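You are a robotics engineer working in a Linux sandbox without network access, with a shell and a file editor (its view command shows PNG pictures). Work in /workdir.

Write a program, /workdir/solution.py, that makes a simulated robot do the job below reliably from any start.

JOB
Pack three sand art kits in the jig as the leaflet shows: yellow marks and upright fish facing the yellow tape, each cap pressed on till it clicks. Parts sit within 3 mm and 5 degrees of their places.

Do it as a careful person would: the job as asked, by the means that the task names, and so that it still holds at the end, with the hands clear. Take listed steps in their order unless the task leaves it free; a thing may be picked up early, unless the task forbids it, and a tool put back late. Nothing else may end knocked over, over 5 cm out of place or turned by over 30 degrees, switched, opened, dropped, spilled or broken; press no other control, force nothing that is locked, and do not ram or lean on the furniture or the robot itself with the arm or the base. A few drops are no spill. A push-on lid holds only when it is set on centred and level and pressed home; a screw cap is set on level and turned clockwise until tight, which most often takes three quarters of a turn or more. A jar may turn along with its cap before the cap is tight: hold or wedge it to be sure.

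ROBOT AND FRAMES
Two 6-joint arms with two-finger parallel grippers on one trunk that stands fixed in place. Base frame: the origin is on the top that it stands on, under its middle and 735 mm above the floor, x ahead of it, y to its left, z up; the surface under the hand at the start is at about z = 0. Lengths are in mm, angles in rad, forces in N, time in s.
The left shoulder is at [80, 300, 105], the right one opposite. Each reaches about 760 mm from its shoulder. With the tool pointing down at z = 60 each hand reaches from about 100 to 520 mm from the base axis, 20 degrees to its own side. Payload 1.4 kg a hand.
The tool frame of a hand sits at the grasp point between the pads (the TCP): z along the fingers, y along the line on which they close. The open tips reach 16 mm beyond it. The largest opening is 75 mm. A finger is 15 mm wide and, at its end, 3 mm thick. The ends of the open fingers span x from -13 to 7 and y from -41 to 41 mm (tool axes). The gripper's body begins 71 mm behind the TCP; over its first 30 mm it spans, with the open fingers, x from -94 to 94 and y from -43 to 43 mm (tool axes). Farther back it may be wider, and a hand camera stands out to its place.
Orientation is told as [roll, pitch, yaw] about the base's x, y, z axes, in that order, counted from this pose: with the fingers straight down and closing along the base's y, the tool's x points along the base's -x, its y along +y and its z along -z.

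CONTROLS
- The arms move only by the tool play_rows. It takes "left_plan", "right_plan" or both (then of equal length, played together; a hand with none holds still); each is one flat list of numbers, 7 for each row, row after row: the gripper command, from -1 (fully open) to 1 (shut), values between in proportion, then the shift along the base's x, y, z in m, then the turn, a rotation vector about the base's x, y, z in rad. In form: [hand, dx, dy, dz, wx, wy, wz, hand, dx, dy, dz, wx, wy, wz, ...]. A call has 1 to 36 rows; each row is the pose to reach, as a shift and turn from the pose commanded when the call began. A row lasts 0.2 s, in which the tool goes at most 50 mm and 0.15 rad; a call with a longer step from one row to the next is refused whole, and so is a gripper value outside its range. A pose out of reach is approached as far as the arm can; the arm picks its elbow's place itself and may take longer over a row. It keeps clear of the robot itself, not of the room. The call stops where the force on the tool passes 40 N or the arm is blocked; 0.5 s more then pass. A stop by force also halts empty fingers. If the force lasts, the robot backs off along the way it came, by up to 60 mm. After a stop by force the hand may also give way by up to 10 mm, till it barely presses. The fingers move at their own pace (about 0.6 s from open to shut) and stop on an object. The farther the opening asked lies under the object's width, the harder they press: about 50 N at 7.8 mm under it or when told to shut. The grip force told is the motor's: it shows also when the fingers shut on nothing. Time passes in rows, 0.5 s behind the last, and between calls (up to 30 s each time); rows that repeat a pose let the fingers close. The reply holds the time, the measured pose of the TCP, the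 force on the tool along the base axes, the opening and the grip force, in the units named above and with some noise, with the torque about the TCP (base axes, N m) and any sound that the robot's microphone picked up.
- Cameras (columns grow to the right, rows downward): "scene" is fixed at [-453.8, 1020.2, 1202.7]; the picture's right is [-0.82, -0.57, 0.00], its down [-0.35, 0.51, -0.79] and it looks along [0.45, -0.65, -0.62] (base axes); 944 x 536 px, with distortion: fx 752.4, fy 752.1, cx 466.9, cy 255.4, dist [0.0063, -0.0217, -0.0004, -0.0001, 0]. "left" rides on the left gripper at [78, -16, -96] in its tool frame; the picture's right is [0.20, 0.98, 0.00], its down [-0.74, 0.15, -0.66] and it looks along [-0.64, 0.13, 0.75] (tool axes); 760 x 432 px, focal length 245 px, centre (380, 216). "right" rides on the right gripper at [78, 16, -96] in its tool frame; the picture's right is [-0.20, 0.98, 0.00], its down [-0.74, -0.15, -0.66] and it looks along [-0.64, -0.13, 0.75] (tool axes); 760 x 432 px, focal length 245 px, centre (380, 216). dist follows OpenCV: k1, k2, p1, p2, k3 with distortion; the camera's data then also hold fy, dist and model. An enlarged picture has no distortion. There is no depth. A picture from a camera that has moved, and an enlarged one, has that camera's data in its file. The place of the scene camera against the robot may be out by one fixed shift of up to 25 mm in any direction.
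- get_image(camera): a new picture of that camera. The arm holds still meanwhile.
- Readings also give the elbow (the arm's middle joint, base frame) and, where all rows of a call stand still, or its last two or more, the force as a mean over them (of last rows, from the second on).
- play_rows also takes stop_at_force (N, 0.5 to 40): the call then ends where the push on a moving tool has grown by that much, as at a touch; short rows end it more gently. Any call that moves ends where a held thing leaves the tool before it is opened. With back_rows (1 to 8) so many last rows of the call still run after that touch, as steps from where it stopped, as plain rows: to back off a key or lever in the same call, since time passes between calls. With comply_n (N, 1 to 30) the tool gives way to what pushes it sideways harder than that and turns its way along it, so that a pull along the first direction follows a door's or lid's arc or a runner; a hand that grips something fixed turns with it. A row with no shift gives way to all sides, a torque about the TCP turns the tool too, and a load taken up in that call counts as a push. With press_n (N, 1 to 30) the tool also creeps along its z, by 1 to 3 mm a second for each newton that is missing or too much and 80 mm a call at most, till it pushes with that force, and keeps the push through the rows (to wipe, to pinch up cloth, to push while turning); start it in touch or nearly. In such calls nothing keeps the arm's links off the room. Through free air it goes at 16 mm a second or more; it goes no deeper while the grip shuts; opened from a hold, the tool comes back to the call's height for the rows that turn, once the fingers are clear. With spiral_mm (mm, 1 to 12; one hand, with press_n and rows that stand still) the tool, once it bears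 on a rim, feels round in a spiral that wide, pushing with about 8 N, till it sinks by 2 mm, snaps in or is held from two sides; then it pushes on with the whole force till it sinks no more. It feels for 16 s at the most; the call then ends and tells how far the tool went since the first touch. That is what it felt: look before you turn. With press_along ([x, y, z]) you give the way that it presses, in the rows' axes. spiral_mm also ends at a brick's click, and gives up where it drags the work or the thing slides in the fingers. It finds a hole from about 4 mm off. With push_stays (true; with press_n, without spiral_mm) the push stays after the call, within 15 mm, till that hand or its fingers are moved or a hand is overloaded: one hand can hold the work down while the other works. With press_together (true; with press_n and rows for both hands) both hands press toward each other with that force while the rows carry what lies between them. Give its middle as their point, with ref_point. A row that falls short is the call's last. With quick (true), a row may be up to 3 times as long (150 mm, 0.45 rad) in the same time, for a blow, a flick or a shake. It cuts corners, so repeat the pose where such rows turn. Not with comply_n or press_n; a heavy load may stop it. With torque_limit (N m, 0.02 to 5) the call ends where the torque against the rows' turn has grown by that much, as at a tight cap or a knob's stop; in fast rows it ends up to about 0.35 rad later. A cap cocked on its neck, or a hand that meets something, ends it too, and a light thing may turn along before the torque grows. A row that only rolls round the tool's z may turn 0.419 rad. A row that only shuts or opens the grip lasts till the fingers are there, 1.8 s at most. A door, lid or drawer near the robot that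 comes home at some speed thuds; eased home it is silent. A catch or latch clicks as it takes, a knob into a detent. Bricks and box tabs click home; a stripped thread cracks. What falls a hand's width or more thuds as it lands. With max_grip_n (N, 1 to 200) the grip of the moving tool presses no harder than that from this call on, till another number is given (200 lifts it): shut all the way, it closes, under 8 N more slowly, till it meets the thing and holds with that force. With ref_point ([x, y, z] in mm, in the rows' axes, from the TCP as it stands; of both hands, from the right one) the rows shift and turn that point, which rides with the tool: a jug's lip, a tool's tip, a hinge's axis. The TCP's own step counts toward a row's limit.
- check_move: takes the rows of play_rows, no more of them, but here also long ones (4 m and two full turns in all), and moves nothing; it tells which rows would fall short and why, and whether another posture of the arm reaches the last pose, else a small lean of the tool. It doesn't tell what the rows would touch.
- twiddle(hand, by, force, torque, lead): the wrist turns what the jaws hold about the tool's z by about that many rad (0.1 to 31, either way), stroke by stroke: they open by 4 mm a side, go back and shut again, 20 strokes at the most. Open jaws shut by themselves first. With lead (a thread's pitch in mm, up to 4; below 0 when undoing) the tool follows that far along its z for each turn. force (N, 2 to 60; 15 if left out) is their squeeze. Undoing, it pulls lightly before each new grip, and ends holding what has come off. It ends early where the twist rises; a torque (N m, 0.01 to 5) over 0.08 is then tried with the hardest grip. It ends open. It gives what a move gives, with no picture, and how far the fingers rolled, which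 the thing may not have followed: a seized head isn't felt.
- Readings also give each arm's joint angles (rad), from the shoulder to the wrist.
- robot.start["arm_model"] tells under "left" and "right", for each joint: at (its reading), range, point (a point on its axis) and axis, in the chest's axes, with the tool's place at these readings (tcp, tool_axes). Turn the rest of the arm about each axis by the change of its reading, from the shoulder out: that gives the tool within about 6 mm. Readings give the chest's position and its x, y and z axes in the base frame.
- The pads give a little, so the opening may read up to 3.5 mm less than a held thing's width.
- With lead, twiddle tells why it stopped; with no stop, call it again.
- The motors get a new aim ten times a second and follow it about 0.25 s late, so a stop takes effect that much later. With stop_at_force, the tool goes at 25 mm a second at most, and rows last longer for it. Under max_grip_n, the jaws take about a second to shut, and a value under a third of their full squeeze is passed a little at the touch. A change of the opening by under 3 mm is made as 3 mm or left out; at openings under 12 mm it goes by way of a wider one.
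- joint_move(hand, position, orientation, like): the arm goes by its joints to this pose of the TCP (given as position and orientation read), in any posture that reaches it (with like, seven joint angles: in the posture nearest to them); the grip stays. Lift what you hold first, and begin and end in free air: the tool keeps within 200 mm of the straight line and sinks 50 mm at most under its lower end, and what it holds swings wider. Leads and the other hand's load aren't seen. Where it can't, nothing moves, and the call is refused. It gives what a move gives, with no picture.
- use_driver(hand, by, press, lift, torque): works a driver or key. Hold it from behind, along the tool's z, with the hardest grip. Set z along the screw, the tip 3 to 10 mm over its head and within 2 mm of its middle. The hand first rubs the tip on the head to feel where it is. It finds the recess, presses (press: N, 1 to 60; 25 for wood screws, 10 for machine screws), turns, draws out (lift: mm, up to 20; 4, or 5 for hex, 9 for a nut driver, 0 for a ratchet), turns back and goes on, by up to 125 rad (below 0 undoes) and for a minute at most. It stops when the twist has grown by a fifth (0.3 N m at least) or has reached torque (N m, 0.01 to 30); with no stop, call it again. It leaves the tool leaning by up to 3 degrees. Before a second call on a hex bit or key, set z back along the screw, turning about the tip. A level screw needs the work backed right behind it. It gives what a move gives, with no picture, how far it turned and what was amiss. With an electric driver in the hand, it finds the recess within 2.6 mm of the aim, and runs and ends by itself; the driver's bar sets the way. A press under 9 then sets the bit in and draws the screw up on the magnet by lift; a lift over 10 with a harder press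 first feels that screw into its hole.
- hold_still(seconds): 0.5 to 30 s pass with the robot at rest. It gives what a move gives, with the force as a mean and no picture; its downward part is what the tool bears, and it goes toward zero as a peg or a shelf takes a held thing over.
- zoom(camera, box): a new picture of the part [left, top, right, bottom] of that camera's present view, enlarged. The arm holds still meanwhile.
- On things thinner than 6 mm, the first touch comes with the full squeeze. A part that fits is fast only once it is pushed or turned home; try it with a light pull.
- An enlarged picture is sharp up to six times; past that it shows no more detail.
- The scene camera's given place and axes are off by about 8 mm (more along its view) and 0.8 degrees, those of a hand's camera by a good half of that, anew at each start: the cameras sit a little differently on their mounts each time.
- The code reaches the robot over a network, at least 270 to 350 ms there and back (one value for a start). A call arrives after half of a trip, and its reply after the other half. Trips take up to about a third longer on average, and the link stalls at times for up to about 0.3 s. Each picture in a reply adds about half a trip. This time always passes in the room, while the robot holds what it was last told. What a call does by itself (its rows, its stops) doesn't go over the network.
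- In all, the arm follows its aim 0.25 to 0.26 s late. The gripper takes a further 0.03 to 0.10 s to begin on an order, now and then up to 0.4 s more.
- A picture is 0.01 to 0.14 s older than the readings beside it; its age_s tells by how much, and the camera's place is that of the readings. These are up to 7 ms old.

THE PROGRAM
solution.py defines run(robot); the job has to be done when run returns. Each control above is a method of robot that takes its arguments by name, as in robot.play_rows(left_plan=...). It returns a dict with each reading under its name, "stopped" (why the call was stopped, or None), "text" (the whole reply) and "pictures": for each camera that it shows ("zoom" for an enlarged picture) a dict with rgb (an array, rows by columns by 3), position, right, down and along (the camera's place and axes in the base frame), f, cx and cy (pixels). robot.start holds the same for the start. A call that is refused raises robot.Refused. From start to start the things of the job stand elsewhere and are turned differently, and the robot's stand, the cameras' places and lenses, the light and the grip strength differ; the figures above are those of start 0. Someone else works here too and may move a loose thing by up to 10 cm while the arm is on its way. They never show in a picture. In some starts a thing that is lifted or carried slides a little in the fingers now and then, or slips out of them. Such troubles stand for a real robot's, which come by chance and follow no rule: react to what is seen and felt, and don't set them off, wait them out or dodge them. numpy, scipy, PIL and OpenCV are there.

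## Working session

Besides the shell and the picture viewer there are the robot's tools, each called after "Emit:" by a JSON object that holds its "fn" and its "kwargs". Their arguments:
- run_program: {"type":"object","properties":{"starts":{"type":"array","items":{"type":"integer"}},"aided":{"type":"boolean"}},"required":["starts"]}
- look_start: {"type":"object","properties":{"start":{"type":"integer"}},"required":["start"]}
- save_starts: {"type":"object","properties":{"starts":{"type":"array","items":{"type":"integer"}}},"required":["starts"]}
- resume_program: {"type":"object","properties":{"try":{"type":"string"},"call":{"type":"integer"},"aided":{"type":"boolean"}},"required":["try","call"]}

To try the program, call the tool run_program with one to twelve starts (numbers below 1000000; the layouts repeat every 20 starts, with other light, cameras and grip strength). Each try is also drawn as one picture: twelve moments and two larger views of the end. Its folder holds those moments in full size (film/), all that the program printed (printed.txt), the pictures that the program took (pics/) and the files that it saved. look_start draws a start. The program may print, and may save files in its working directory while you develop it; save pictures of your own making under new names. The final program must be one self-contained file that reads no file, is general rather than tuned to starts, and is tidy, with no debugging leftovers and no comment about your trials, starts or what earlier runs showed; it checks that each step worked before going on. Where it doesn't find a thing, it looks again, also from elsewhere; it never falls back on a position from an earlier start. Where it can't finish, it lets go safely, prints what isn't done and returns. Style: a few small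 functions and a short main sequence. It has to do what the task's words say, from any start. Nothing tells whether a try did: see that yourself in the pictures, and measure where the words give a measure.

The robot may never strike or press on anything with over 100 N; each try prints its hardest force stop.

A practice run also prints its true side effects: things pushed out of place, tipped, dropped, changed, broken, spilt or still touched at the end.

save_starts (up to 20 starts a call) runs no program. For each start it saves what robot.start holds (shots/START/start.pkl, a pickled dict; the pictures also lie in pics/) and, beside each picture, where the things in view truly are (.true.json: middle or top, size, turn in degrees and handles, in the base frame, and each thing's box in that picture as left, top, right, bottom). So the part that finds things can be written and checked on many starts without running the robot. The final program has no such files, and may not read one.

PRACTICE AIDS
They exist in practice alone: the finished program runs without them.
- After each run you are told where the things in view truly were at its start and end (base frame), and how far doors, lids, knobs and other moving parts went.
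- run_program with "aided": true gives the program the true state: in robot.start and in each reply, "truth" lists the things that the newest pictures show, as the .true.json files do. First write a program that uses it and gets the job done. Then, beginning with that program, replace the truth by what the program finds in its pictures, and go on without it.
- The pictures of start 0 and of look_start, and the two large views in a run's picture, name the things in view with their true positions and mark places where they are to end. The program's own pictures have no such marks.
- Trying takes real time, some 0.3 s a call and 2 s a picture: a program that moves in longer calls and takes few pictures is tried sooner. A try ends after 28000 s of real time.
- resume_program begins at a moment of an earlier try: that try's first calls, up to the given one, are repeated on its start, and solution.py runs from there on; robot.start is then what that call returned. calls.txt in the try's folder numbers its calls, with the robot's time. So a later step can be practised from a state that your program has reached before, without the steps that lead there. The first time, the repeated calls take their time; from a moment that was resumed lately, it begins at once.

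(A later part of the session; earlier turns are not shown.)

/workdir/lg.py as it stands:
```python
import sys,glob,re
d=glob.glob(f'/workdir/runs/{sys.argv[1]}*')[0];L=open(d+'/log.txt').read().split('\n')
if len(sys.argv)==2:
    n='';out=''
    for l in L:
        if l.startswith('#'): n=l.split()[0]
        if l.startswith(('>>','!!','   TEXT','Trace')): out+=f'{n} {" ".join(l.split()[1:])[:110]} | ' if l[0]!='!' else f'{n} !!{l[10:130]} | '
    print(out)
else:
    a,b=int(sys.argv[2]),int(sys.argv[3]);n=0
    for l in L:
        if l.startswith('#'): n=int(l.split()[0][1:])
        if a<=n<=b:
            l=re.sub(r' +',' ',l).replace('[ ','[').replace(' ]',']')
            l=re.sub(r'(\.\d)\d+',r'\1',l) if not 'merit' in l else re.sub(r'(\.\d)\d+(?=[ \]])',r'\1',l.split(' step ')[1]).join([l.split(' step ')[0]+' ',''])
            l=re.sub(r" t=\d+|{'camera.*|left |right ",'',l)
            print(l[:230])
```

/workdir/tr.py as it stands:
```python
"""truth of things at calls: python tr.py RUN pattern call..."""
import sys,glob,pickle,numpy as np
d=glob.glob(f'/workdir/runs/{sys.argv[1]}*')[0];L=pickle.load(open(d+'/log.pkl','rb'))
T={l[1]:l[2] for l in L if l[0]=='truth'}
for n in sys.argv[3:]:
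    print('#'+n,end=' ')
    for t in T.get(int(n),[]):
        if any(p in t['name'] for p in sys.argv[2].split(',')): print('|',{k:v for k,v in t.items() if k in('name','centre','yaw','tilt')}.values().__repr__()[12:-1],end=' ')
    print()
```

Emit:
{"fn": "run_program", "kwargs": {"starts": [0,3,5,7,8,9,10,11], "aided": true}}

```text
start 0: the program ran to its end; ended at 1903 s after 813 calls; force stops 0; side effects: none; picture: runs/018_start0/film.png
truly, at the start (base frame, mm): packing jig middle [253.0, -101.0, 20.0], turned 89.0 degrees; clear kit case middle [215.0, 137.0, 65.0], turned -90.0 degrees; fish picture board middle [214.0, -375.0, 71.0], turned -90.0 degrees; carded sand strip middle [215.0, -458.0, 67.0], turned -90.0 degrees; long peeling stick middle [213.0, -509.0, 68.0], turned -90.0 degrees; clear kit case middle [295.0, 137.0, 65.0], turned -90.0 degrees; fish picture board middle [294.0, -375.0, 71.0], turned -90.0 degrees; carded sand strip middle [295.0, -458.0, 67.0], turned -90.0 degrees; long peeling stick middle [294.0, -512.0, 68.0], turned -90.0 degrees; clear kit case middle [375.0, 137.0, 65.0], turned -90.0 degrees; fish picture board middle [377.0, -375.0, 71.0], turned -90.0 degrees; carded sand strip middle [375.0, -458.0, 67.0], turned -90.0 degrees; long peeling stick middle [376.0, -508.0, 68.0], turned -90.0 degrees; red header cap middle [215.0, 255.0, 33.0], turned -90.0 degrees; red header cap middle [302.0, 293.0, 21.0], turned 113.0 degrees; red header cap middle [360.0, 296.0, 21.0], turned -93.0 degrees
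truly, at the end (base frame, mm): packing jig middle [253.0, -101.0, 20.0], turned 89.0 degrees; clear kit case middle [251.0, -212.0, 64.0], turned 89.0 degrees; fish picture board middle [250.0, 8.0, 73.0], turned 89.0 degrees; long peeling stick middle [213.0, -509.0, 68.0], turned -90.0 degrees; clear kit case middle [253.0, -101.0, 64.0], turned 89.0 degrees; fish picture board middle [247.0, -99.0, 73.0], turned 88.0 degrees; long peeling stick middle [294.0, -512.0, 68.0], turned -90.0 degrees; clear kit case middle [255.0, 9.0, 64.0], turned 89.0 degrees; fish picture board middle [246.0, -213.0, 73.0], turned 89.0 degrees; carded sand strip middle [347.0, -291.0, 18.0], turned -90.0 degrees; long peeling stick middle [376.0, -508.0, 68.0], turned -90.0 degrees; red header cap middle [215.0, 255.0, 33.0], turned -90.0 degrees; red header cap middle [302.0, 293.0, 21.0], turned 113.0 degrees; red header cap middle [360.0, 296.0, 21.0], turned -93.0 degrees
Gave up: the fingers missed a strip.  Not packed: 1 x strip, 3 x stick, 3 x cap.
cpu 250 calls 813 ['#449 a strip has slid in the fingers', '#468 a strip has slid in the fingers', '#488 a strip has slid in the fingers', '#552 a strip has slid in the fingers', '#609 a strip would not go in', '#666 a strip would not go in', '#686 a strip has slid in the fingers', '#707 a strip has slid in the fingers', '#741 the fingers missed a strip', '#772 the fingers missed a strip', '#805 the fingers missed a strip']

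start 3: the program ran to its end; ended at 2124 s after 954 calls; force stops 0; side effects: none; picture: runs/018_start3/film.png
truly, at the start (base frame, mm): packing jig middle [249.0, -85.0, 20.0], turned 144.0 degrees; clear kit case middle [197.0, 137.0, 65.0], turned -91.0 degrees; fish picture board middle [214.0, -375.0, 71.0], turned -90.0 degrees; carded sand strip middle [215.0, -458.0, 67.0], turned -90.0 degrees; long peeling stick middle [213.0, -509.0, 68.0], turned -90.0 degrees; clear kit case middle [277.0, 135.0, 65.0], turned -91.0 degrees; fish picture board middle [294.0, -375.0, 71.0], turned -90.0 degrees; carded sand strip middle [295.0, -458.0, 67.0], turned -90.0 degrees; long peeling stick middle [294.0, -512.0, 68.0], turned -90.0 degrees; clear kit case middle [357.0, 134.0, 65.0], turned -91.0 degrees; fish picture board middle [377.0, -375.0, 71.0], turned -90.0 degrees; carded sand strip middle [375.0, -458.0, 67.0], turned -90.0 degrees; long peeling stick middle [376.0, -508.0, 68.0], turned -90.0 degrees; red header cap middle [220.0, 289.0, 21.0], turned 55.0 degrees; red header cap middle [279.0, 253.0, 33.0], turned -91.0 degrees; red header cap middle [373.0, 303.0, 21.0], turned -176.0 degrees
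truly, at the end (base frame, mm): packing jig middle [249.0, -85.0, 20.0], turned 144.0 degrees; clear kit case middle [249.0, -85.0, 64.0], turned 144.0 degrees; fish picture board middle [157.0, -25.0, 73.0], turned 144.0 degrees; carded sand strip middle [269.0, -96.0, 69.0], turned 144.0 degrees; clear kit case middle [339.0, -150.0, 64.0], turned 144.0 degrees; carded sand strip middle [361.0, -160.0, 69.0], turned 144.0 degrees; clear kit case middle [161.0, -20.0, 64.0], turned 144.0 degrees; carded sand strip middle [180.0, -29.0, 69.0], turned 144.0 degrees; long peeling stick middle [140.0, -2.0, 70.0], turned 144.0 degrees; red header cap middle [252.0, -211.0, 24.0], turned -40.0 degrees; red header cap middle [249.0, -85.0, 128.0], turned 144.0 degrees; red header cap middle [339.0, -150.0, 128.0], turned 144.0 degrees
Gave up: the place for a cap is not where it was.  Not packed: 1 x cap.
cpu 244 calls 954 ['#351 a strip has slid in the fingers', '#366 a strip has slid in the fingers', '#776 the place for a cap is not where it was', '#791 the place for a cap is not where it was', '#809 the place for a cap is not where it was', '#827 the place for a cap is not where it was', '#845 the place for a cap is not where it was', '#863 a cap has slid in the fingers', '#882 the place for a cap is not where it was', '#899 the place for a cap is not where it was', '#914 the place for a cap is not where it was', '#931 the place for a cap is not where it was', '#948 the place for a cap is not where it was']

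start 5: the program ran to its end; ended at 2540 s after 1185 calls; force stops 3, the hardest at 41 N; side effects: kit cap1 is still touched; picture: runs/018_start5/film.png
truly, at the start (base frame, mm): packing jig middle [275.0, 180.0, 20.0], turned -90.0 degrees; clear kit case middle [215.0, 437.0, 65.0], turned -90.0 degrees; fish picture board middle [214.0, -75.0, 71.0], turned -90.0 degrees; carded sand strip middle [215.0, -158.0, 67.0], turned -90.0 degrees; long peeling stick middle [213.0, -209.0, 68.0], turned -90.0 degrees; clear kit case middle [295.0, 437.0, 65.0], turned -90.0 degrees; fish picture board middle [294.0, -75.0, 71.0], turned -90.0 degrees; carded sand strip middle [295.0, -158.0, 67.0], turned -90.0 degrees; long peeling stick middle [294.0, -212.0, 68.0], turned -90.0 degrees; clear kit case middle [375.0, 437.0, 65.0], turned -90.0 degrees; fish picture board middle [377.0, -75.0, 71.0], turned -90.0 degrees; carded sand strip middle [375.0, -158.0, 67.0], turned -90.0 degrees; long peeling stick middle [376.0, -208.0, 68.0], turned -90.0 degrees; red header cap middle [215.0, 555.0, 33.0], turned -90.0 degrees; red header cap middle [312.0, 591.0, 21.0], turned -105.0 degrees; red header cap middle [390.0, 562.0, 21.0], turned -52.0 degrees
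truly, at the end (base frame, mm): packing jig middle [340.0, 173.0, 40.0], turned -90.0 degrees; clear kit case middle [388.0, 283.0, 37.0], turned -90.0 degrees; fish picture board middle [400.0, 172.0, 30.0], turned -91.0 degrees; carded sand strip middle [434.0, 304.0, 35.0], turned -90.0 degrees; long peeling stick middle [402.0, 146.0, 37.0], turned -110.0 degrees; clear kit case middle [390.0, 173.0, 37.0], turned -91.0 degrees; fish picture board middle [410.0, 282.0, 30.0], turned -90.0 degrees; carded sand strip middle [402.0, 196.0, 37.0], turned -91.0 degrees; long peeling stick middle [426.0, 255.0, 36.0], turned -89.0 degrees; clear kit case middle [388.0, 64.0, 37.0], turned -90.0 degrees; fish picture board middle [397.0, 65.0, 30.0], turned -90.0 degrees; carded sand strip middle [399.0, 86.0, 37.0], turned -90.0 degrees; long peeling stick middle [399.0, 37.0, 37.0], turned -96.0 degrees; red header cap middle [454.0, 172.0, 33.0], turned 89.0 degrees; red header cap middle [317.0, 293.0, 213.0], turned -80.0 degrees; red header cap middle [452.0, 63.0, 33.0], turned 90.0 degrees
Gave up: something of the job is not to be seen.  Not packed: 1 x cap.
cpu 341 calls 1185 ['#164 no free way', '#741 stopped in row 4 (left hand): the force on the tool passed its limit a', '#783 stopped in row 8 (left hand): the force on the tool passed its limit a', '#831 a cap would not go in', '#833 halted', '#879 a cap would not go in', '#881 halted', '#910 the fingers missed a cap', '#911 halted', '#943 the fingers missed a cap', '#944 halted', '#977 the fingers missed a cap', '#978 halted', '#1063 stopped in row 4 (left hand): the force on the tool passed its limit a', '#1112 a cap would not go in', '#1115 halted', '#1157 something of the job is not to be seen', '#1185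 something of the job is not to be seen', '#1185 no free way']

start 7: the program ran to its end; ended at 1422 s after 671 calls; force stops 0; side effects: none; picture: runs/018_start7/film.png
truly, at the start (base frame, mm): packing jig middle [261.0, -95.0, 20.0], turned -166.0 degrees; clear kit case middle [219.0, 145.0, 65.0], turned -85.0 degrees; fish picture board middle [214.0, -375.0, 71.0], turned -90.0 degrees; carded sand strip middle [215.0, -458.0, 67.0], turned -90.0 degrees; long peeling stick middle [213.0, -509.0, 68.0], turned -90.0 degrees; clear kit case middle [298.0, 152.0, 65.0], turned -85.0 degrees; fish picture board middle [294.0, -375.0, 71.0], turned -90.0 degrees; carded sand strip middle [295.0, -458.0, 67.0], turned -90.0 degrees; long peeling stick middle [294.0, -512.0, 68.0], turned -90.0 degrees; clear kit case middle [378.0, 159.0, 65.0], turned -85.0 degrees; fish picture board middle [377.0, -375.0, 71.0], turned -90.0 degrees; carded sand strip middle [375.0, -458.0, 67.0], turned -90.0 degrees; long peeling stick middle [376.0, -508.0, 68.0], turned -90.0 degrees; red header cap middle [214.0, 250.0, 21.0], turned 176.0 degrees; red header cap middle [288.0, 269.0, 33.0], turned -85.0 degrees; red header cap middle [368.0, 277.0, 33.0], turned -85.0 degrees
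truly, at the end (base frame, mm): packing jig middle [261.0, -95.0, 20.0], turned -166.0 degrees; clear kit case middle [368.0, -68.0, 64.0], turned -166.0 degrees; fish picture board middle [156.0, -127.0, 73.0], turned -166.0 degrees; carded sand strip middle [388.0, -59.0, 69.0], turned -165.0 degrees; long peeling stick middle [213.0, -509.0, 68.0], turned -90.0 degrees; clear kit case middle [261.0, -94.0, 64.0], turned -166.0 degrees; fish picture board middle [264.0, -98.0, 73.0], turned -166.0 degrees; carded sand strip middle [172.0, -112.0, 69.0], turned -166.0 degrees; long peeling stick middle [294.0, -512.0, 68.0], turned -90.0 degrees; clear kit case middle [154.0, -121.0, 64.0], turned -166.0 degrees; fish picture board middle [371.0, -74.0, 73.0], turned -166.0 degrees; carded sand strip middle [284.0, -87.0, 69.0], turned -166.0 degrees; long peeling stick middle [376.0, -508.0, 68.0], turned -90.0 degrees; red header cap middle [214.0, 250.0, 21.0], turned 176.0 degrees; red header cap middle [288.0, 269.0, 33.0], turned -85.0 degrees; red header cap middle [368.0, 277.0, 33.0], turned -85.0 degrees
Gave up: the fingers missed a strip.  Not packed: 1 x strip, 3 x stick, 3 x cap.
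cpu 186 calls 671 ['#413 a strip would not go home', '#438 the fingers missed a strip', '#466 the fingers missed a strip', '#490 the fingers missed a strip', '#516 the fingers missed a strip', '#541 the fingers missed a strip', '#566 the fingers missed a strip', '#592 the fingers missed a strip', '#619 the fingers missed a strip', '#645 the fingers missed a strip', '#670 the fingers missed a strip']

start 8: the program ran to its end; ended at 1322 s after 733 calls; force stops 0; side effects: none; picture: runs/018_start8/film.png
truly, at the start (base frame, mm): packing jig middle [250.0, -106.0, 20.0], turned -59.0 degrees; clear kit case middle [226.0, 143.0, 65.0], turned -87.0 degrees; fish picture board middle [214.0, -375.0, 71.0], turned -90.0 degrees; carded sand strip middle [215.0, -458.0, 67.0], turned -90.0 degrees; long peeling stick middle [213.0, -509.0, 68.0], turned -90.0 degrees; clear kit case middle [306.0, 147.0, 65.0], turned -87.0 degrees; fish picture board middle [294.0, -375.0, 71.0], turned -90.0 degrees; carded sand strip middle [295.0, -458.0, 67.0], turned -90.0 degrees; long peeling stick middle [294.0, -512.0, 68.0], turned -90.0 degrees; clear kit case middle [385.0, 152.0, 65.0], turned -87.0 degrees; fish picture board middle [377.0, -375.0, 71.0], turned -90.0 degrees; carded sand strip middle [375.0, -458.0, 67.0], turned -90.0 degrees; long peeling stick middle [376.0, -508.0, 68.0], turned -90.0 degrees; red header cap middle [219.0, 261.0, 33.0], turned -87.0 degrees; red header cap middle [261.0, 249.0, 21.0], turned -85.0 degrees; red header cap middle [334.0, 285.0, 21.0], turned 74.0 degrees
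truly, at the end (base frame, mm): packing jig middle [250.0, -106.0, 20.0], turned -59.0 degrees; clear kit case middle [194.0, -11.0, 64.0], turned -60.0 degrees; fish picture board middle [312.0, -198.0, 73.0], turned -59.0 degrees; clear kit case middle [250.0, -105.0, 64.0], turned -59.0 degrees; fish picture board middle [254.0, -101.0, 73.0], turned -59.0 degrees; clear kit case middle [306.0, -200.0, 64.0], turned -59.0 degrees; fish picture board middle [199.0, -7.0, 73.0], turned -60.0 degrees; red header cap middle [194.0, -11.0, 128.0], turned 121.0 degrees; red header cap middle [306.0, -200.0, 128.0], turned 121.0 degrees; red header cap middle [250.0, -105.0, 128.0], turned 121.0 degrees
cpu 135 calls 733

start 9: the program ran to its end; ended at 1426 s after 779 calls; force stops 0; side effects: none; picture: runs/018_start9/film.png
truly, at the start (base frame, mm): packing jig middle [207.0, 115.0, 20.0], turned 172.0 degrees; clear kit case middle [165.0, 487.0, 65.0], turned -90.0 degrees; fish picture board middle [164.0, -25.0, 71.0], turned -90.0 degrees; carded sand strip middle [165.0, -108.0, 67.0], turned -90.0 degrees; long peeling stick middle [163.0, -159.0, 68.0], turned -90.0 degrees; clear kit case middle [245.0, 487.0, 65.0], turned -90.0 degrees; fish picture board middle [244.0, -25.0, 71.0], turned -90.0 degrees; carded sand strip middle [245.0, -108.0, 67.0], turned -90.0 degrees; long peeling stick middle [244.0, -162.0, 68.0], turned -90.0 degrees; clear kit case middle [325.0, 487.0, 65.0], turned -90.0 degrees; fish picture board middle [327.0, -25.0, 71.0], turned -90.0 degrees; carded sand strip middle [325.0, -108.0, 67.0], turned -90.0 degrees; long peeling stick middle [326.0, -158.0, 68.0], turned -90.0 degrees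; red header cap middle [171.0, 647.0, 21.0], turned -131.0 degrees; red header cap middle [245.0, 605.0, 33.0], turned -90.0 degrees; red header cap middle [325.0, 605.0, 33.0], turned -90.0 degrees
truly, at the end (base frame, mm): packing jig middle [207.0, 115.0, 20.0], turned 172.0 degrees; clear kit case middle [317.0, 100.0, 64.0], turned 172.0 degrees; carded sand strip middle [121.0, 130.0, 69.0], turned 172.0 degrees; clear kit case middle [207.0, 115.0, 64.0], turned 172.0 degrees; carded sand strip middle [341.0, 100.0, 69.0], turned 172.0 degrees; clear kit case middle [99.0, 130.0, 64.0], turned 172.0 degrees; carded sand strip middle [228.0, 116.0, 69.0], turned 172.0 degrees; red header cap middle [99.0, 130.0, 128.0], turned 172.0 degrees; red header cap middle [207.0, 114.0, 129.0], turned 172.0 degrees; red header cap middle [317.0, 100.0, 128.0], turned 172.0 degrees
cpu 153 calls 779 ['#679 the hands have no place to meet', '#696 a cap has slid in the fingers']

start 10: the program ran to its end; ended at 1609 s after 735 calls; force stops 0; side effects: none; picture: runs/018_start10/film.png
truly, at the start (base frame, mm): packing jig middle [275.0, -120.0, 20.0], turned -90.0 degrees; clear kit case middle [215.0, 137.0, 65.0], turned -90.0 degrees; fish picture board middle [214.0, -375.0, 71.0], turned -90.0 degrees; carded sand strip middle [215.0, -458.0, 67.0], turned -90.0 degrees; long peeling stick middle [212.0, -509.0, 68.0], turned -88.0 degrees; clear kit case middle [295.0, 137.0, 65.0], turned -90.0 degrees; fish picture board middle [294.0, -375.0, 71.0], turned -90.0 degrees; carded sand strip middle [295.0, -458.0, 67.0], turned -90.0 degrees; long peeling stick middle [294.0, -512.0, 68.0], turned -90.0 degrees; clear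 kit case middle [375.0, 137.0, 65.0], turned -90.0 degrees; fish picture board middle [377.0, -375.0, 71.0], turned -90.0 degrees; carded sand strip middle [375.0, -458.0, 67.0], turned -90.0 degrees; long peeling stick middle [376.0, -508.0, 68.0], turned -90.0 degrees; red header cap middle [215.0, 255.0, 33.0], turned -90.0 degrees; red header cap middle [295.0, 255.0, 33.0], turned -90.0 degrees; red header cap middle [375.0, 255.0, 33.0], turned -90.0 degrees
truly, at the end (base frame, mm): packing jig middle [195.0, -126.0, 20.0], turned -65.0 degrees; clear kit case middle [393.0, -53.0, 54.0], turned -81.0 degrees; fish picture board middle [214.0, -375.0, 71.0], turned -90.0 degrees; carded sand strip middle [215.0, -458.0, 67.0], turned -90.0 degrees; long peeling stick middle [212.0, -509.0, 68.0], turned -88.0 degrees; clear kit case middle [295.0, 137.0, 65.0], turned -90.0 degrees; fish picture board middle [294.0, -375.0, 71.0], turned -90.0 degrees; carded sand strip middle [295.0, -458.0, 67.0], turned -90.0 degrees; long peeling stick middle [294.0, -512.0, 68.0], turned -90.0 degrees; clear kit case middle [149.0, -26.0, 64.0], turned -65.0 degrees; fish picture board middle [377.0, -375.0, 71.0], turned -90.0 degrees; carded sand strip middle [375.0, -458.0, 67.0], turned -90.0 degrees; long peeling stick middle [376.0, -508.0, 68.0], turned -90.0 degrees
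Gave up: a case would not go in.  Not packed: 2 x case, 3 x board, 3 x strip, 3 x stick, 3 x cap.
cpu 279 calls 735 ['#119 a case would not go in', '#177 a case would not go in', '#287 a case would not go in', '#342 a case would not go in', '#396 a case would not go in', '#399 halted', '#450 a case would not go in', '#505 a case would not go in', '#562 a case would not go in', '#618 a case would not go in', '#674 a case would not go in', '#728 a case would not go in', '#730 halted']

start 11: the program ran to its end; ended at 1283 s after 546 calls; force stops 1, the hardest at 40 N; side effects: none; picture: runs/018_start11/film.png
truly, at the start (base frame, mm): packing jig middle [252.0, -81.0, 20.0], turned 9.0 degrees; clear kit case middle [215.0, 137.0, 65.0], turned -90.0 degrees; fish picture board middle [214.0, -375.0, 71.0], turned -90.0 degrees; carded sand strip middle [215.0, -458.0, 67.0], turned -90.0 degrees; long peeling stick middle [213.0, -509.0, 68.0], turned -90.0 degrees; clear kit case middle [295.0, 137.0, 65.0], turned -90.0 degrees; fish picture board middle [294.0, -375.0, 71.0], turned -90.0 degrees; carded sand strip middle [295.0, -458.0, 67.0], turned -90.0 degrees; long peeling stick middle [294.0, -512.0, 68.0], turned -90.0 degrees; clear kit case middle [375.0, 137.0, 65.0], turned -90.0 degrees; fish picture board middle [377.0, -375.0, 71.0], turned -90.0 degrees; carded sand strip middle [375.0, -458.0, 67.0], turned -90.0 degrees; long peeling stick middle [376.0, -508.0, 68.0], turned -90.0 degrees; red header cap middle [215.0, 255.0, 33.0], turned -90.0 degrees; red header cap middle [295.0, 255.0, 33.0], turned -90.0 degrees; red header cap middle [369.0, 303.0, 21.0], turned -13.0 degrees
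truly, at the end (base frame, mm): packing jig middle [316.0, -75.0, 20.0], turned 12.0 degrees; clear kit case middle [317.0, -75.0, 64.0], turned 12.0 degrees; fish picture board middle [317.0, -69.0, 73.0], turned 11.0 degrees; carded sand strip middle [215.0, -458.0, 67.0], turned -90.0 degrees; long peeling stick middle [213.0, -509.0, 68.0], turned -90.0 degrees; clear kit case middle [425.0, -52.0, 64.0], turned 12.0 degrees; fish picture board middle [425.0, -47.0, 73.0], turned 11.0 degrees; carded sand strip middle [295.0, -458.0, 67.0], turned -90.0 degrees; long peeling stick middle [294.0, -512.0, 68.0], turned -90.0 degrees; clear kit case middle [209.0, -98.0, 64.0], turned 12.0 degrees; fish picture board middle [210.0, -93.0, 73.0], turned 12.0 degrees; carded sand strip middle [375.0, -458.0, 67.0], turned -90.0 degrees; long peeling stick middle [376.0, -508.0, 68.0], turned -90.0 degrees; red header cap middle [215.0, 255.0, 33.0], turned -90.0 degrees; red header cap middle [295.0, 255.0, 33.0], turned -90.0 degrees; red header cap middle [369.0, 303.0, 21.0], turned -13.0 degrees
Gave up: a pose is out of reach.  Not packed: 1 x board, 3 x strip, 3 x stick, 3 x cap.
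cpu 173 calls 546 ['#229 a board would not go in', '#371 a board would not go home', '#390 halted', '#390 a pose is out of reach', '#391 halted', '#411 halted', '#411 a pose is out of reach', '#412 halted', '#435 halted', '#435 a pose is out of reach', '#436 stopped in row 3 (right hand): the force on the tool passed its limit ', '#457 halted', '#457 a pose is out of reach', '#458 halted', '#478 halted', '#478 a pose is out of reach', '#479 halted', '#499 halted', '#499 a pose is out of reach', '#500 halted', '#521 halted', '#521 a pose is out of reach', '#522 halted', '#544 halted', '#544 a pose is out of reach', '#545 halted']
```

```bash
cd /workdir && python lg.py 018_start0 436 468 | cut -c1-190; python tr.py 018_start0 strip 449 468 488
```

```text
#436 rows=1 d=[0. 0. 0.] p=[294.3 -461.1 79.2] f=[0.6 0. 1.4] gap=4.9 {'max_grip_n': 30} 
#437 rows=2 d=[-0.0 0.0 4.] p=[294.2 -461.1 79.8] f=[0.1 0.3 -0.5] gap=4.9 
#438 rows=3 d=[0.0 0.0 10.4] p=[294.3 -461.5 90.6] f=[1.6 -0.7 -0.6] gap=4.9 
#439 rows=2 d=[-0.0 0.4 6.6] p=[294.2 -460.8 97.] f=[0.7 0.9 -1.] gap=4.9 
#440 rows=3 d=[-0.0 -0.1 20.7] p=[293.1 -459.6 117.3] f=[-0.6 -0.1 -0.6] gap=4.9 
#441 get_image 
 fit[1243] RACK merit 0.60 n 300 sh 0.66 [-0.3 -0.6 -0.7 -0.2 -0.1 0.2] sd [2.1 1.9 1.0 0.4 0.4 0.8]
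#442 rows=2 d=[1.0 -1.2 15.5] p=[294.5 -460.3 134.] f=[-0.4 -0.5 -0.3] gap=4.9 
>> put strip 32
#443 rows=14 d=[60.1 224.8 48.3] p=[354.5 -239.2 183.8] f=[-2.5 -0.3 -2.1] gap=4.9 
#444 rows=14 d=[-108. 209.7 44.4] p=[247.1 -29.1 228.4] f=[0. -0.4 0.2] gap=4.9 
#445 get_image 
 fit[1251] TRAY merit 0.80 n 300 sh 0.76 [-1.7 -4.0 -0.1 -0.6 0.1 0.2] sd [2.7 3.3 2.4 0.5 0.5 0.6]
 fit[1252] CASE merit 0.76 n 300 sh 0.80 [-0.3 0.3 0.2 -0.1 0.0 -0.0] sd [1.3 1.3 1. 0.3 0.3 0.4]
#446 rows=14 d=[-115.2 -164.1 -66.5] p=[248.9 128.2 562.5] f=[1.5 0.7 2.] gap=46.7 
#447 rows=13 d=[-141.1 -55.7 -336.9] p=[107.9 72.1 227.5] f=[1.1 -0.4 0.8] gap=46.7 
#448 get_image 
 fit[1258] TRAY merit 0.86 n 300 sh 0.88 [1.3 -0.1 -1.4 -0.3 -0.1 0.0] sd [3.0 2.9 2.4 0.5 0.5 0.5]
 fit[1259] fingers merit 0.66 n 125 sh 0.86 [-0.2 -0.1 0.0 -0.0 0.0 -0.0] sd [1.4 1.4 1.3 0.3 0.3 0.3]
#449 zoom 
 fit[1261] STRIP merit 0.17 n 227 sh 0.71 [0.8 2.3 0.4 -0.0 -0.2 -1.2] sd [1.4 1.4 1.2 0.6 0.8 0.6]
 fit[1262] STRIP merit 0.31 n 153 sh 0.62 [-3.5 -0.2 3.3 0.0 4.7 0.0] sd [9.5 1.2 7.0 0.3 7.0 0.4]
 fit[1263] STRIP merit 0.30 n 161 sh 0.65 [19.4 -0.1 2.0 0.0 -15.3 0.0] sd [9.5 1.3 7.0 0.3 7.0 0.3]
 fit[1264] STRIP merit 0.35 n 221 sh 0.66 [-23.5 -0.2 4.2 0.1 19.7 0.0] sd [9.5 1.1 7.0 0.3 7.0 0.4]
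 fit[1265] STRIP merit 0.22 n 186 sh 0.74 [-4.8 0.1 2.1 -0. 3.4 -0.0] sd [9.5 1.4 7.0 0.4 7.0 0.3]
 fit[1266] STRIP merit 0.13 n 261 sh 0.78 [0.3 -0.0 6.2 0.0 0.0 0.0] sd [9.5 1.1 7.0 0.3 7.0 0.4]
 fit[1267] STRIP merit 0.20 n 199 sh 0.74 [6.5 0.0 1.1 0.0 -5.6 -0.] sd [9.5 1.4 7.0 0.4 7.0 0.3]
 fit[1268] STRIP merit 0.14 n 300 sh 0.89 [-6.7 -0.1 -2.7 0.0 3. -0.] sd [9.5 1.1 7. 0.3 7.0 0.3]
 fit[1269] STRIP merit 0.62 n 280 sh 0.80 [18.9 -0.3 22.8 -0.0 -18.2 0.0] sd [9.6 1.5 7.0 0.4 7.0 0.3]
!! SETBACK a strip has slid in the fingers
>> take_stock strip
#450 rows=23 d=[255.7 220.6 400.9] p=[362.4 292.2 624.3] f=[-0.6 -0.7 -2.7] gap=46.7 
#451 rows=18 d=[115.7 -271.4 397.6] p=[365.3 -297.6 622.1] f=[-1.2 0.9 -1.7] gap=4.9 
#452 rows=14 d=[-59.2 141.3 -144.3] p=[304.2 -158.4 482.9] f=[1.1 -0.8 1.3] gap=4.9 
#453 rows=13 d=[-164.2 43.7 -150.9] p=[139.3 -112.1 332.1] f=[1.8 -0.8 0.4] gap=4.9 
#454 get_image 
 fit[1279] JIG merit 0.76 n 300 sh 1.00 [0.8 -0.3 0.1 -0.1 -0.0 0.1] sd [3.5 3.4 1.7 0.5 0.5 0.5]
 fit[1280] RACK merit 0.78 n 300 sh 0.81 [-1.4 0.2 -1.5 -0.2 0.1 0.2] sd [2.4 2.9 1.7 0.2 0.2 0.9]
 fit[1281] fingers merit 0.71 n 166 sh 0.61 [0.0 0.0 0.0 0.0 -0.0 0.0] sd [0.1 0.1 0.1 0.0 0.0 0.1]
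 find JIG True [(0.7, 1292), (0.7, 1287), (0.7, 1295), (0.7, 1294)] [248.9 -101.5 0.] 89.0 [0. 0. 1.]
#455 rows=13 d=[148.2 -108.6 -90.5] p=[286.9 -222.9 242.3] f=[-0.5 1. -0.1] gap=4.9 
#456 rows=12 d=[-42.2 -216.8 1.7] p=[244.8 -439.5 244.] f=[0.6 -1.5 2.] gap=4.9 
#457 get_image 
 fit[1301] RACK merit 0.70 n 300 sh 0.80 [1.0 0.3 -0.6 -0.2 -0.2 0.] sd [2.8 2.9 1.4 0.5 0.5 0.6]
 fit[1302] fingers merit 0.51 n 190 sh 0.61 [0.0 0.0 0.0 0.0 -0.0 0.0] sd [0.1 0.0 0.1 0.0 0.0 0.1]
 find RACK True [(0.6, 1314), (0.6, 1313), (0.6, 1306), (0.6, 1303)] [291.0 -425.9 0.] -89.9 [0. 0. 1.]
#458 rows=12 d=[101.0 23.9 137.5] p=[344.2 -414.7 377.1] f=[-0.9 -0.1 -2.2] gap=4.9 
#459 rows=12 d=[16.8 115.4 244.5] p=[362.4 -299.7 621.] f=[0.9 0.3 2.2] gap=4.9 
#460 rows=18 d=[-24.2 -90.6 -218.2] p=[340.2 202.5 409.8] f=[0.3 0.3 1.5] gap=46.7 
#461 rows=17 d=[-113.0 -21.3 -182.4] p=[226.1 179.5 226.7] f=[0.2 0. 0.4] gap=46.7 
#462 get_image 
 fit[1326] JIG merit 0.84 n 300 sh 0.97 [0.2 0.4 -1.8 0.0 -0.2 -0.0] sd [3.2 4.0 2.9 0.5 0.5 0.6]
 fit[1327] TRAY merit 0.79 n 300 sh 0.89 [-0.1 -0.3 0.5 -0.1 0.0 -0.0] sd [1.7 2.1 1.4 0.4 0.2 0.4]
 fit[1328] fingers merit 0.85 n 177 sh 0.57 [0.0 0. 0.0 -0.0 -0.0 -0.] sd [0.1 0.1 0.1 0.0 0.1 0.1]
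 find TRAY True [(0.7, 1342), (0.7, 1341), (0.7, 1340), (0.7, 1339)] [290.0 194.9 0.] -89.9 [0. 0. 1.]
>> hand_over 312
#463 rows=17 d=[111.8 21.6 180.0] p=[337. 202.3 403.1] f=[-0.1 -0.9 1.7] gap=46.7 
#464 rows=17 d=[25.9 91.7 221.6] p=[363. 293. 625.5] f=[-0.7 0. -3.7] gap=46.7 
#465 rows=16 d=[73.7 267.7 -244.2] p=[436.8 -34.4 383.] f=[-2.4 -0.8 -1.5] gap=4.9 
#466 rows=21 d=[-17.4 -225.3 -124.7] p=[345.3 70.2 504.1] f=[1. 0.5 2.8] gap=46.7 
#467 get_image 
 fit[1352] TRAY merit 0.79 n 300 sh 0.76 [1.9 0.5 -0.4 0.0 -0.1 -0.0] sd [4.7 4.9 1.8 0.5 0.5 0.6]
 fit[1353] fingers merit 0.27 n 113 sh 0.76 [0.7 -0.5 -1.1 0.0 -0.0 0.] sd [1.8 1.9 2.0 0.5 0.6 0.5]
#468 zoom 
 fit[1355] STRIP merit -0.06 n 243 sh 0.83 [-1.9 0.0 -0.0 -0.1 0.4 0.0] sd [2.2 2.0 1.9 0.8 1. 0.8]
 fit[1356] STRIP merit 0.03 n 247 sh 0.81 [-20.0 -0.8 -3.8 0.1 12.4 0.] sd [9.1 1.9 5.6 0.6 7.0 0.6]
 fit[1357] STRIP merit 0.20 n 288 sh 0.94 [30.1 0.0 -17.8 -0.1 -10.4 0.0] sd [9.1 1.9 5.6 0.6 7.0 0.5]
 fit[1358] STRIP merit 0.14 n 214 sh 0.67 [-11.0 -0.4 -6.3 0.0 4.1 0.0] sd [9.1 1.9 5.6 0.5 7.0 0.6]
 fit[1359] STRIP merit 0.07 n 271 sh 0.88 [-10.3 0.0 3.2 0.0 5.4 -0.0] sd [9.0 1.9 5.6 0.6 7.0 0.5]
 fit[1360] STRIP merit 0.46 n 212 sh 0.57 [-7.4 -0.4 2.6 0.0 -5.9 0.1] sd [9.1 1.9 5.6 0.5 7.0 0.6]
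 fit[1361] STRIP merit 0.12 n 248 sh 0.85 [-25.7 -0.1 -13.0 0.1 15.5 0.0] sd [9.0 1.9 5.6 0.6 7.0 0.5]
 fit[1362] STRIP merit 0.43 n 238 sh 0.67 [6.8 -0.1 5.9 0.0 -10.8 0.0] sd [9.0 1.9 5.6 0.5 7.0 0.6]
 fit[1363] STRIP merit 0.28 n 295 sh 0.89 [-6.1 -0.0 -4.9 0.1 7.8 -0.0] sd [9.0 1.9 5.6 0.6 7.0 0.5]
 fit[1364] STRIP merit 0.52 n 234 sh 0.69 [-16.1 0.1 -0.3 -0.0 15.5 0.0] sd [9.0 1.9 5.7 0.6 7.0 0.6]
!! SETBACK a strip has slid in the fingers
>> take_stock strip
#449 | ['carded sand strip', [256.0, -122.0, 69.0], 90.0, 0] | ['carded sand strip', [248.0, -31.0, 215.0], 88.0, 10] | ['carded sand strip', [375.0, -458.0, 67.0], -90.0, 0] 
#468 | ['carded sand strip', [256.0, -122.0, 69.0], 90.0, 0] | ['carded sand strip', [442.0, -24.0, 379.0], -25.0, 84] | ['carded sand strip', [375.0, -458.0, 67.0], -90.0, 0] 
#488 | ['carded sand strip', [256.0, -122.0, 69.0], 90.0, 0] | ['carded sand strip', [255.0, -24.0, 189.0], 88.0, 6] | ['carded sand strip', [375.0, -458.0, 67.0], -90.0, 0] 
```

```bash
cd /workdir && python rep.py 018_start0 1261g 1269 1355g 1364
```

```text
(no output)
```

View /workdir/v/a.png

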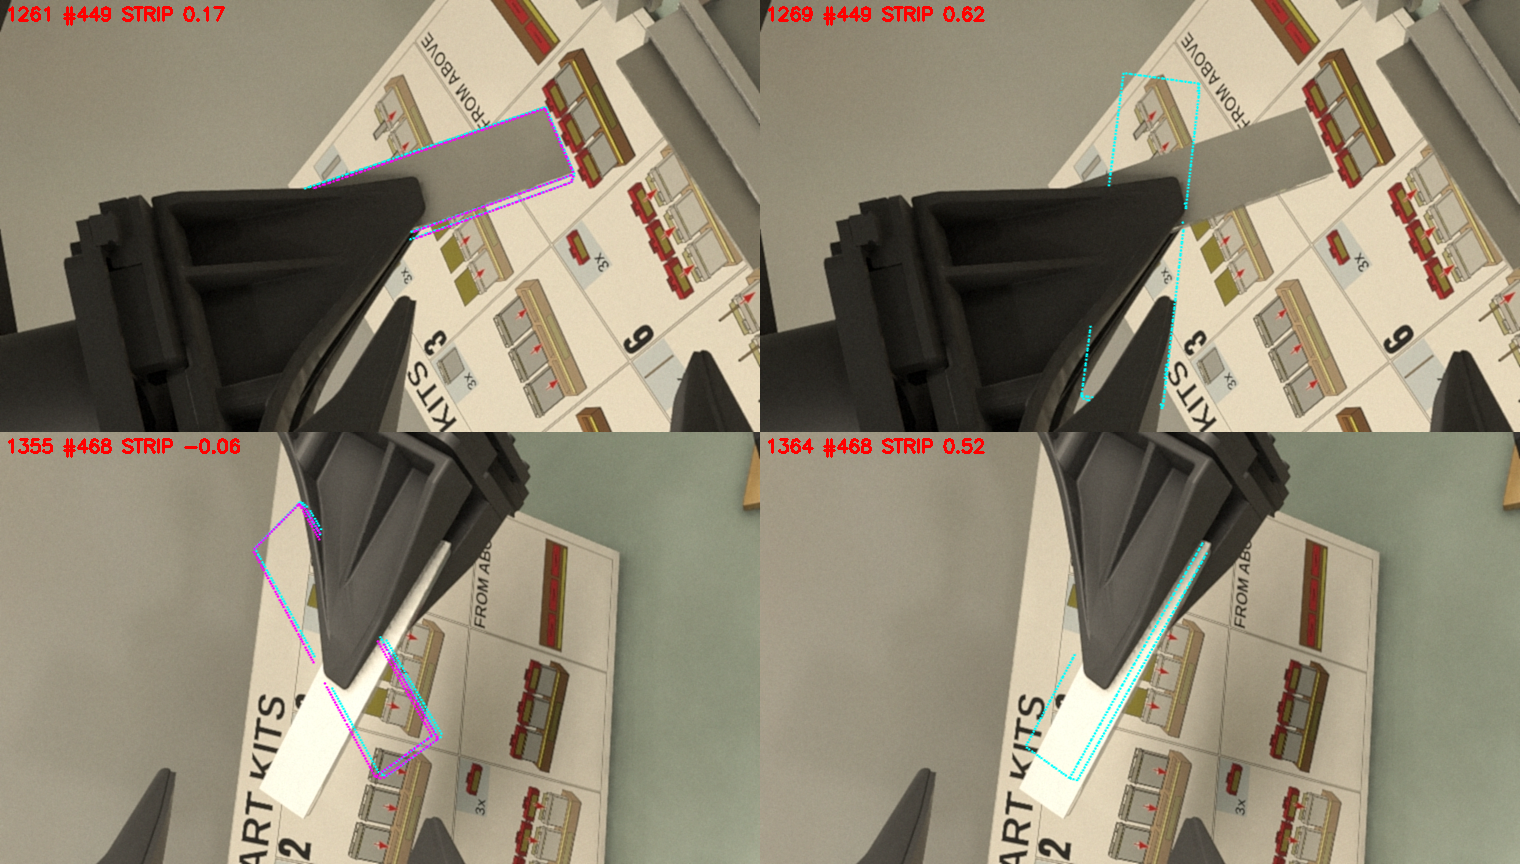

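```bash
cd /workdir && python lg.py 018_start3 755 792 | cut -c1-170 | grep -v "fingers merit"; python tr.py 018_start3 cap 776 791
```

```text
#755 rows=2 d=[1.1 0.6 15.3] p=[197.5 271. 68.7] f=[0.5 1.3 -0.5] gap=31.7 
>> hand_over 93
#756 rows=20 d=[33.0 -52.2 29.7] p=[231.4 220.5 99.4] f=[-1.8 1.1 -1.8] gap=31.7 
#757 rows=20 d=[202.9 1.1 165.0] p=[433.8 219.7 264.7] f=[1. 1.2 1.3] gap=31.7 
#758 rows=17 d=[-114.3 385.5 -271.0] p=[251.2 94.1 362.9] f=[-0.1 -1.3 -1.2] gap=13.7 
#759 get_image 
#760 zoom 
 fit[1952] CAP merit 0.95 n 300 sh 0.97 [-1.6 -1.3 -0.2 -0.7 -0.4 -0.6] sd [1.7 1.9 1.3 0.9 0.8 1.0]
>> take cap CAP[439. 190. 308.] 93 
#761 rows=1 d=[0. 0. 0.] p=[250.8 94.3 362.2] f=[0.5 0.5 0.6] gap=37.4 {'max_grip_n': 200} 
#762 rows=11 d=[86.3 61.9 -75.6] p=[336.4 156.5 288.4] f=[-0.3 -0.6 1.2] gap=37.4 
#763 get_image 
#764 zoom 
 fit[1960] CAP merit 0.95 n 300 sh 0.90 [0.1 0.9 -2.4 -0.1 0.0 -0.3] sd [0.7 1.1 1.6 0.6 0.5 0.5]
#765 rows=2 d=[25.3 9.3 5.6] p=[360.8 165.1 292.4] f=[-2. -3.5 -0.2] gap=37.4 
#766 zoom 
 fit[1964] CAP merit 0.94 n 300 sh 0.91 [-0.1 -0.1 0.3 0. -0.2 -0.1] sd [0.7 0.7 0.8 0.3 0.5 0.3]
#767 rows=3 d=[34.5 19.6 10.8] p=[395.3 184.8 302.2] f=[-1.1 -1.9 -0.5] gap=37.4 
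#768 zoom 
 fit[1968] CAP merit 0.87 n 300 sh 0.89 [-0.9 -0.0 -0.5 -0. 0.0 0.0] sd [0.9 0.9 0.9 0.3 0.5 0.3]
#769 rows=1 d=[5.1 2.6 3.] p=[400.8 188.1 305.3] f=[-1.3 -3.7 -1.9] gap=37.4 
#770 rows=1 d=[3. 1.3 0.8] p=[403.4 189.1 306.1] f=[-1.4 -1.1 -0.4] gap=37.4 
#771 rows=1 d=[0. 0. 0.] p=[403.9 189.3 306.4] f=[-0.3 -0.5 -0.6] gap=23.8 {'max_grip_n': 45} 
#772 rows=1 d=[0. 0. 0.] p=[434.5 220.2 265.2] f=[0. 0.2 0.1] gap=46.4 {'max_grip_n': 200} 
#773 rows=4 d=[-25.8 34.5 25.3] p=[409.6 253.3 290.5] f=[0.4 -0.2 0.8] gap=46.4 
>> put cap 93
#774 rows=23 d=[-40.4 57.5 312.6] p=[372.1 312.7 602.1] f=[-0.3 0.3 -1.1] gap=46.4 
#775 rows=21 d=[-243.6 -205.2 -114.9] p=[162.2 -13.9 186.8] f=[1.7 1.5 0.] gap=23.8 
#776 get_image 
 fit[1984] JIG merit 0.59 n 65 sh 0.07 [3.3 0.7 -0.7 0.1 -0.4 0.3] sd [2.3 2.5 1.6 0.5 0.5 0.5]
 fit[1985] RACK merit 0.21 n 20 sh 0.03 [0.3 -0.3 0.6 -0.0 -0.0 -0.0] sd [1.6 2.8 3.2 0.4 0.4 0.4]
 fit[1986] TRAY merit 0.86 n 300 sh 0.85 [0.7 -1.2 0.2 -0.1 0. 0.1] sd [1.4 2. 2.1 0.4 0.4 0.4]
 fit[1987] CASE merit 0.00 n 0 sh 0.00 [0. 0. 0. 0. 0. -0.] sd [0.7 0.6 1.0 0.2 0.3 0.3]
!! SETBACK the place for a cap is not where it was
>> take_stock cap
#777 rows=12 d=[208.5 -68.6 168.7] p=[368.2 -80.7 353.6] f=[-2.3 -0.5 -3.2] gap=23.8 
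#778 rows=12 d=[-7.5 -206.9 275.7] p=[366. -288.1 631.] f=[-0.1 -1.1 1.3] gap=23.8 
#779 rows=21 d=[-141.0 123.9 -342.9] p=[222.4 -167.9 291.6] f=[1.2 -0.5 -0.7] gap=23.8 
#780 get_image 
 fit[1995] JIG merit 0.69 n 300 sh 0.90 [0.2 -1.9 0.7 -0.4 -0.0 -0.1] sd [3.1 3.0 1.5 0.5 0.5 0.5]
 fit[1996] TRAY merit 0.59 n 69 sh 0.14 [0.4 -0.2 -1.8 -0.0 -0.2 0.0] sd [1.2 2.0 1.7 0.2 0.2 0.3]
 find JIG True [(0.6, 2011), (0.6, 2010), (0.6, 1999), (0.6, 1998)] [249.5 -90.5 0.] 142.2 [0. 0. 1.]
#781 rows=21 d=[34.9 -83.2 -48.1] p=[254.8 -250.8 242.6] f=[-0.8 0.2 -1.9] gap=23.8 
#782 rows=21 d=[4.7 -52.9 -8.4] p=[262.1 -302.4 236.] f=[0.5 -0.2 1.3] gap=23.8 
#783 rows=21 d=[-24.9 -146.8 16.7] p=[238. -449.1 252.] f=[0.4 0.5 0.] gap=23.8 
#784 get_image 
 fit[2019] RACK merit 0.86 n 300 sh 0.78 [0.5 -0.3 -0.9 -0.2 -0.1 -0.0] sd [2.9 3.0 1.4 0.5 0.5 0.6]
 find RACK True [(0.7, 2034), (0.7, 2033), (0.7, 2031), (0.7, 2030)] [286.4 -431.9 0.] -91.7 [0. 0. 1.]
#785 rows=13 d=[110.1 42.6 155.2] p=[344.7 -408.4 402.6] f=[1.2 -0.4 1.1] gap=23.8 
#786 rows=12 d=[14.9 117.0 224.1] p=[363.3 -291.5 626.2] f=[-0.1 -0.6 -2.9] gap=23.8 
#787 rows=21 d=[-95.1 -83.3 -370.0] p=[276.2 229.8 234.9] f=[0.7 0.8 -0.1] gap=46.4 
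#788 get_image 
 fit[2042] TRAY merit 0.77 n 300 sh 0.85 [-0.8 0.3 -1.0 -0.1 0.0 0.3] sd [2.7 2.8 1.3 0.5 0.5 0.5]
 find TRAY True [(0.7, 2057), (0.7, 2056), (0.7, 2055), (0.7, 2054)] [285.3 187.1 0.] -92.5 [0. 0. 1.]
>> put cap 93
#789 rows=22 d=[92.9 81.0 368.2] p=[367.8 309.5 598.8] f=[-0.8 -0.2 -2.3] gap=46.4 
#790 rows=23 d=[-204.1 276.7 -434.2] p=[159.8 -14.2 197.6] f=[-1.9 -2.4 -0.6] gap=23.8 
#791 get_image 
 fit[2063] JIG merit 0.64 n 92 sh 0.09 [2.4 -0.3 -0.6 -0. -0.2 0.2] sd [2.7 2.8 1.6 0.5 0.5 0.6]
 fit[2064] RACK merit 0.28 n 27 sh 0.04 [0.2 -1.7 -0.4 -0.0 0.0 -0.1] sd [2.0 3.2 3.3 0.4 0.4 0.5]
 fit[2065] TRAY merit 0.87 n 300 sh 0.86 [-0.5 -0.4 1.5 -0.1 0.2 -0.1] sd [1.7 2.2 2.1 0.4 0.4 0.5]
 fit[2066] CASE merit 0.21 n 66 sh 0.04 [0.0 0.0 -0.0 -0.0 -0. -0.0] sd [0.7 0.6 1.0 0.2 0.3 0.3]
!! SETBACK the place for a cap is not where it was
>> take_stock cap
#792 rows=23 d=[203.3 -275.1 433.7] p=[365.9 -287.9 627.9] f=[1.4 -0.5 2.3] gap=23.8 
#776 | ['red header cap', [167.0, -19.0, 178.0], -36.0, 1] | ['red header cap', [250.0, -85.0, 128.0], 144.0, 0] | ['red header cap', [339.0, -150.0, 128.0], 144.0, 0] 
#791 | ['red header cap', [158.0, -17.0, 188.0], -36.0, 2] | ['red header cap', [250.0, -85.0, 128.0], 144.0, 0] | ['red header cap', [339.0, -150.0, 128.0], 144.0, 0] 
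```

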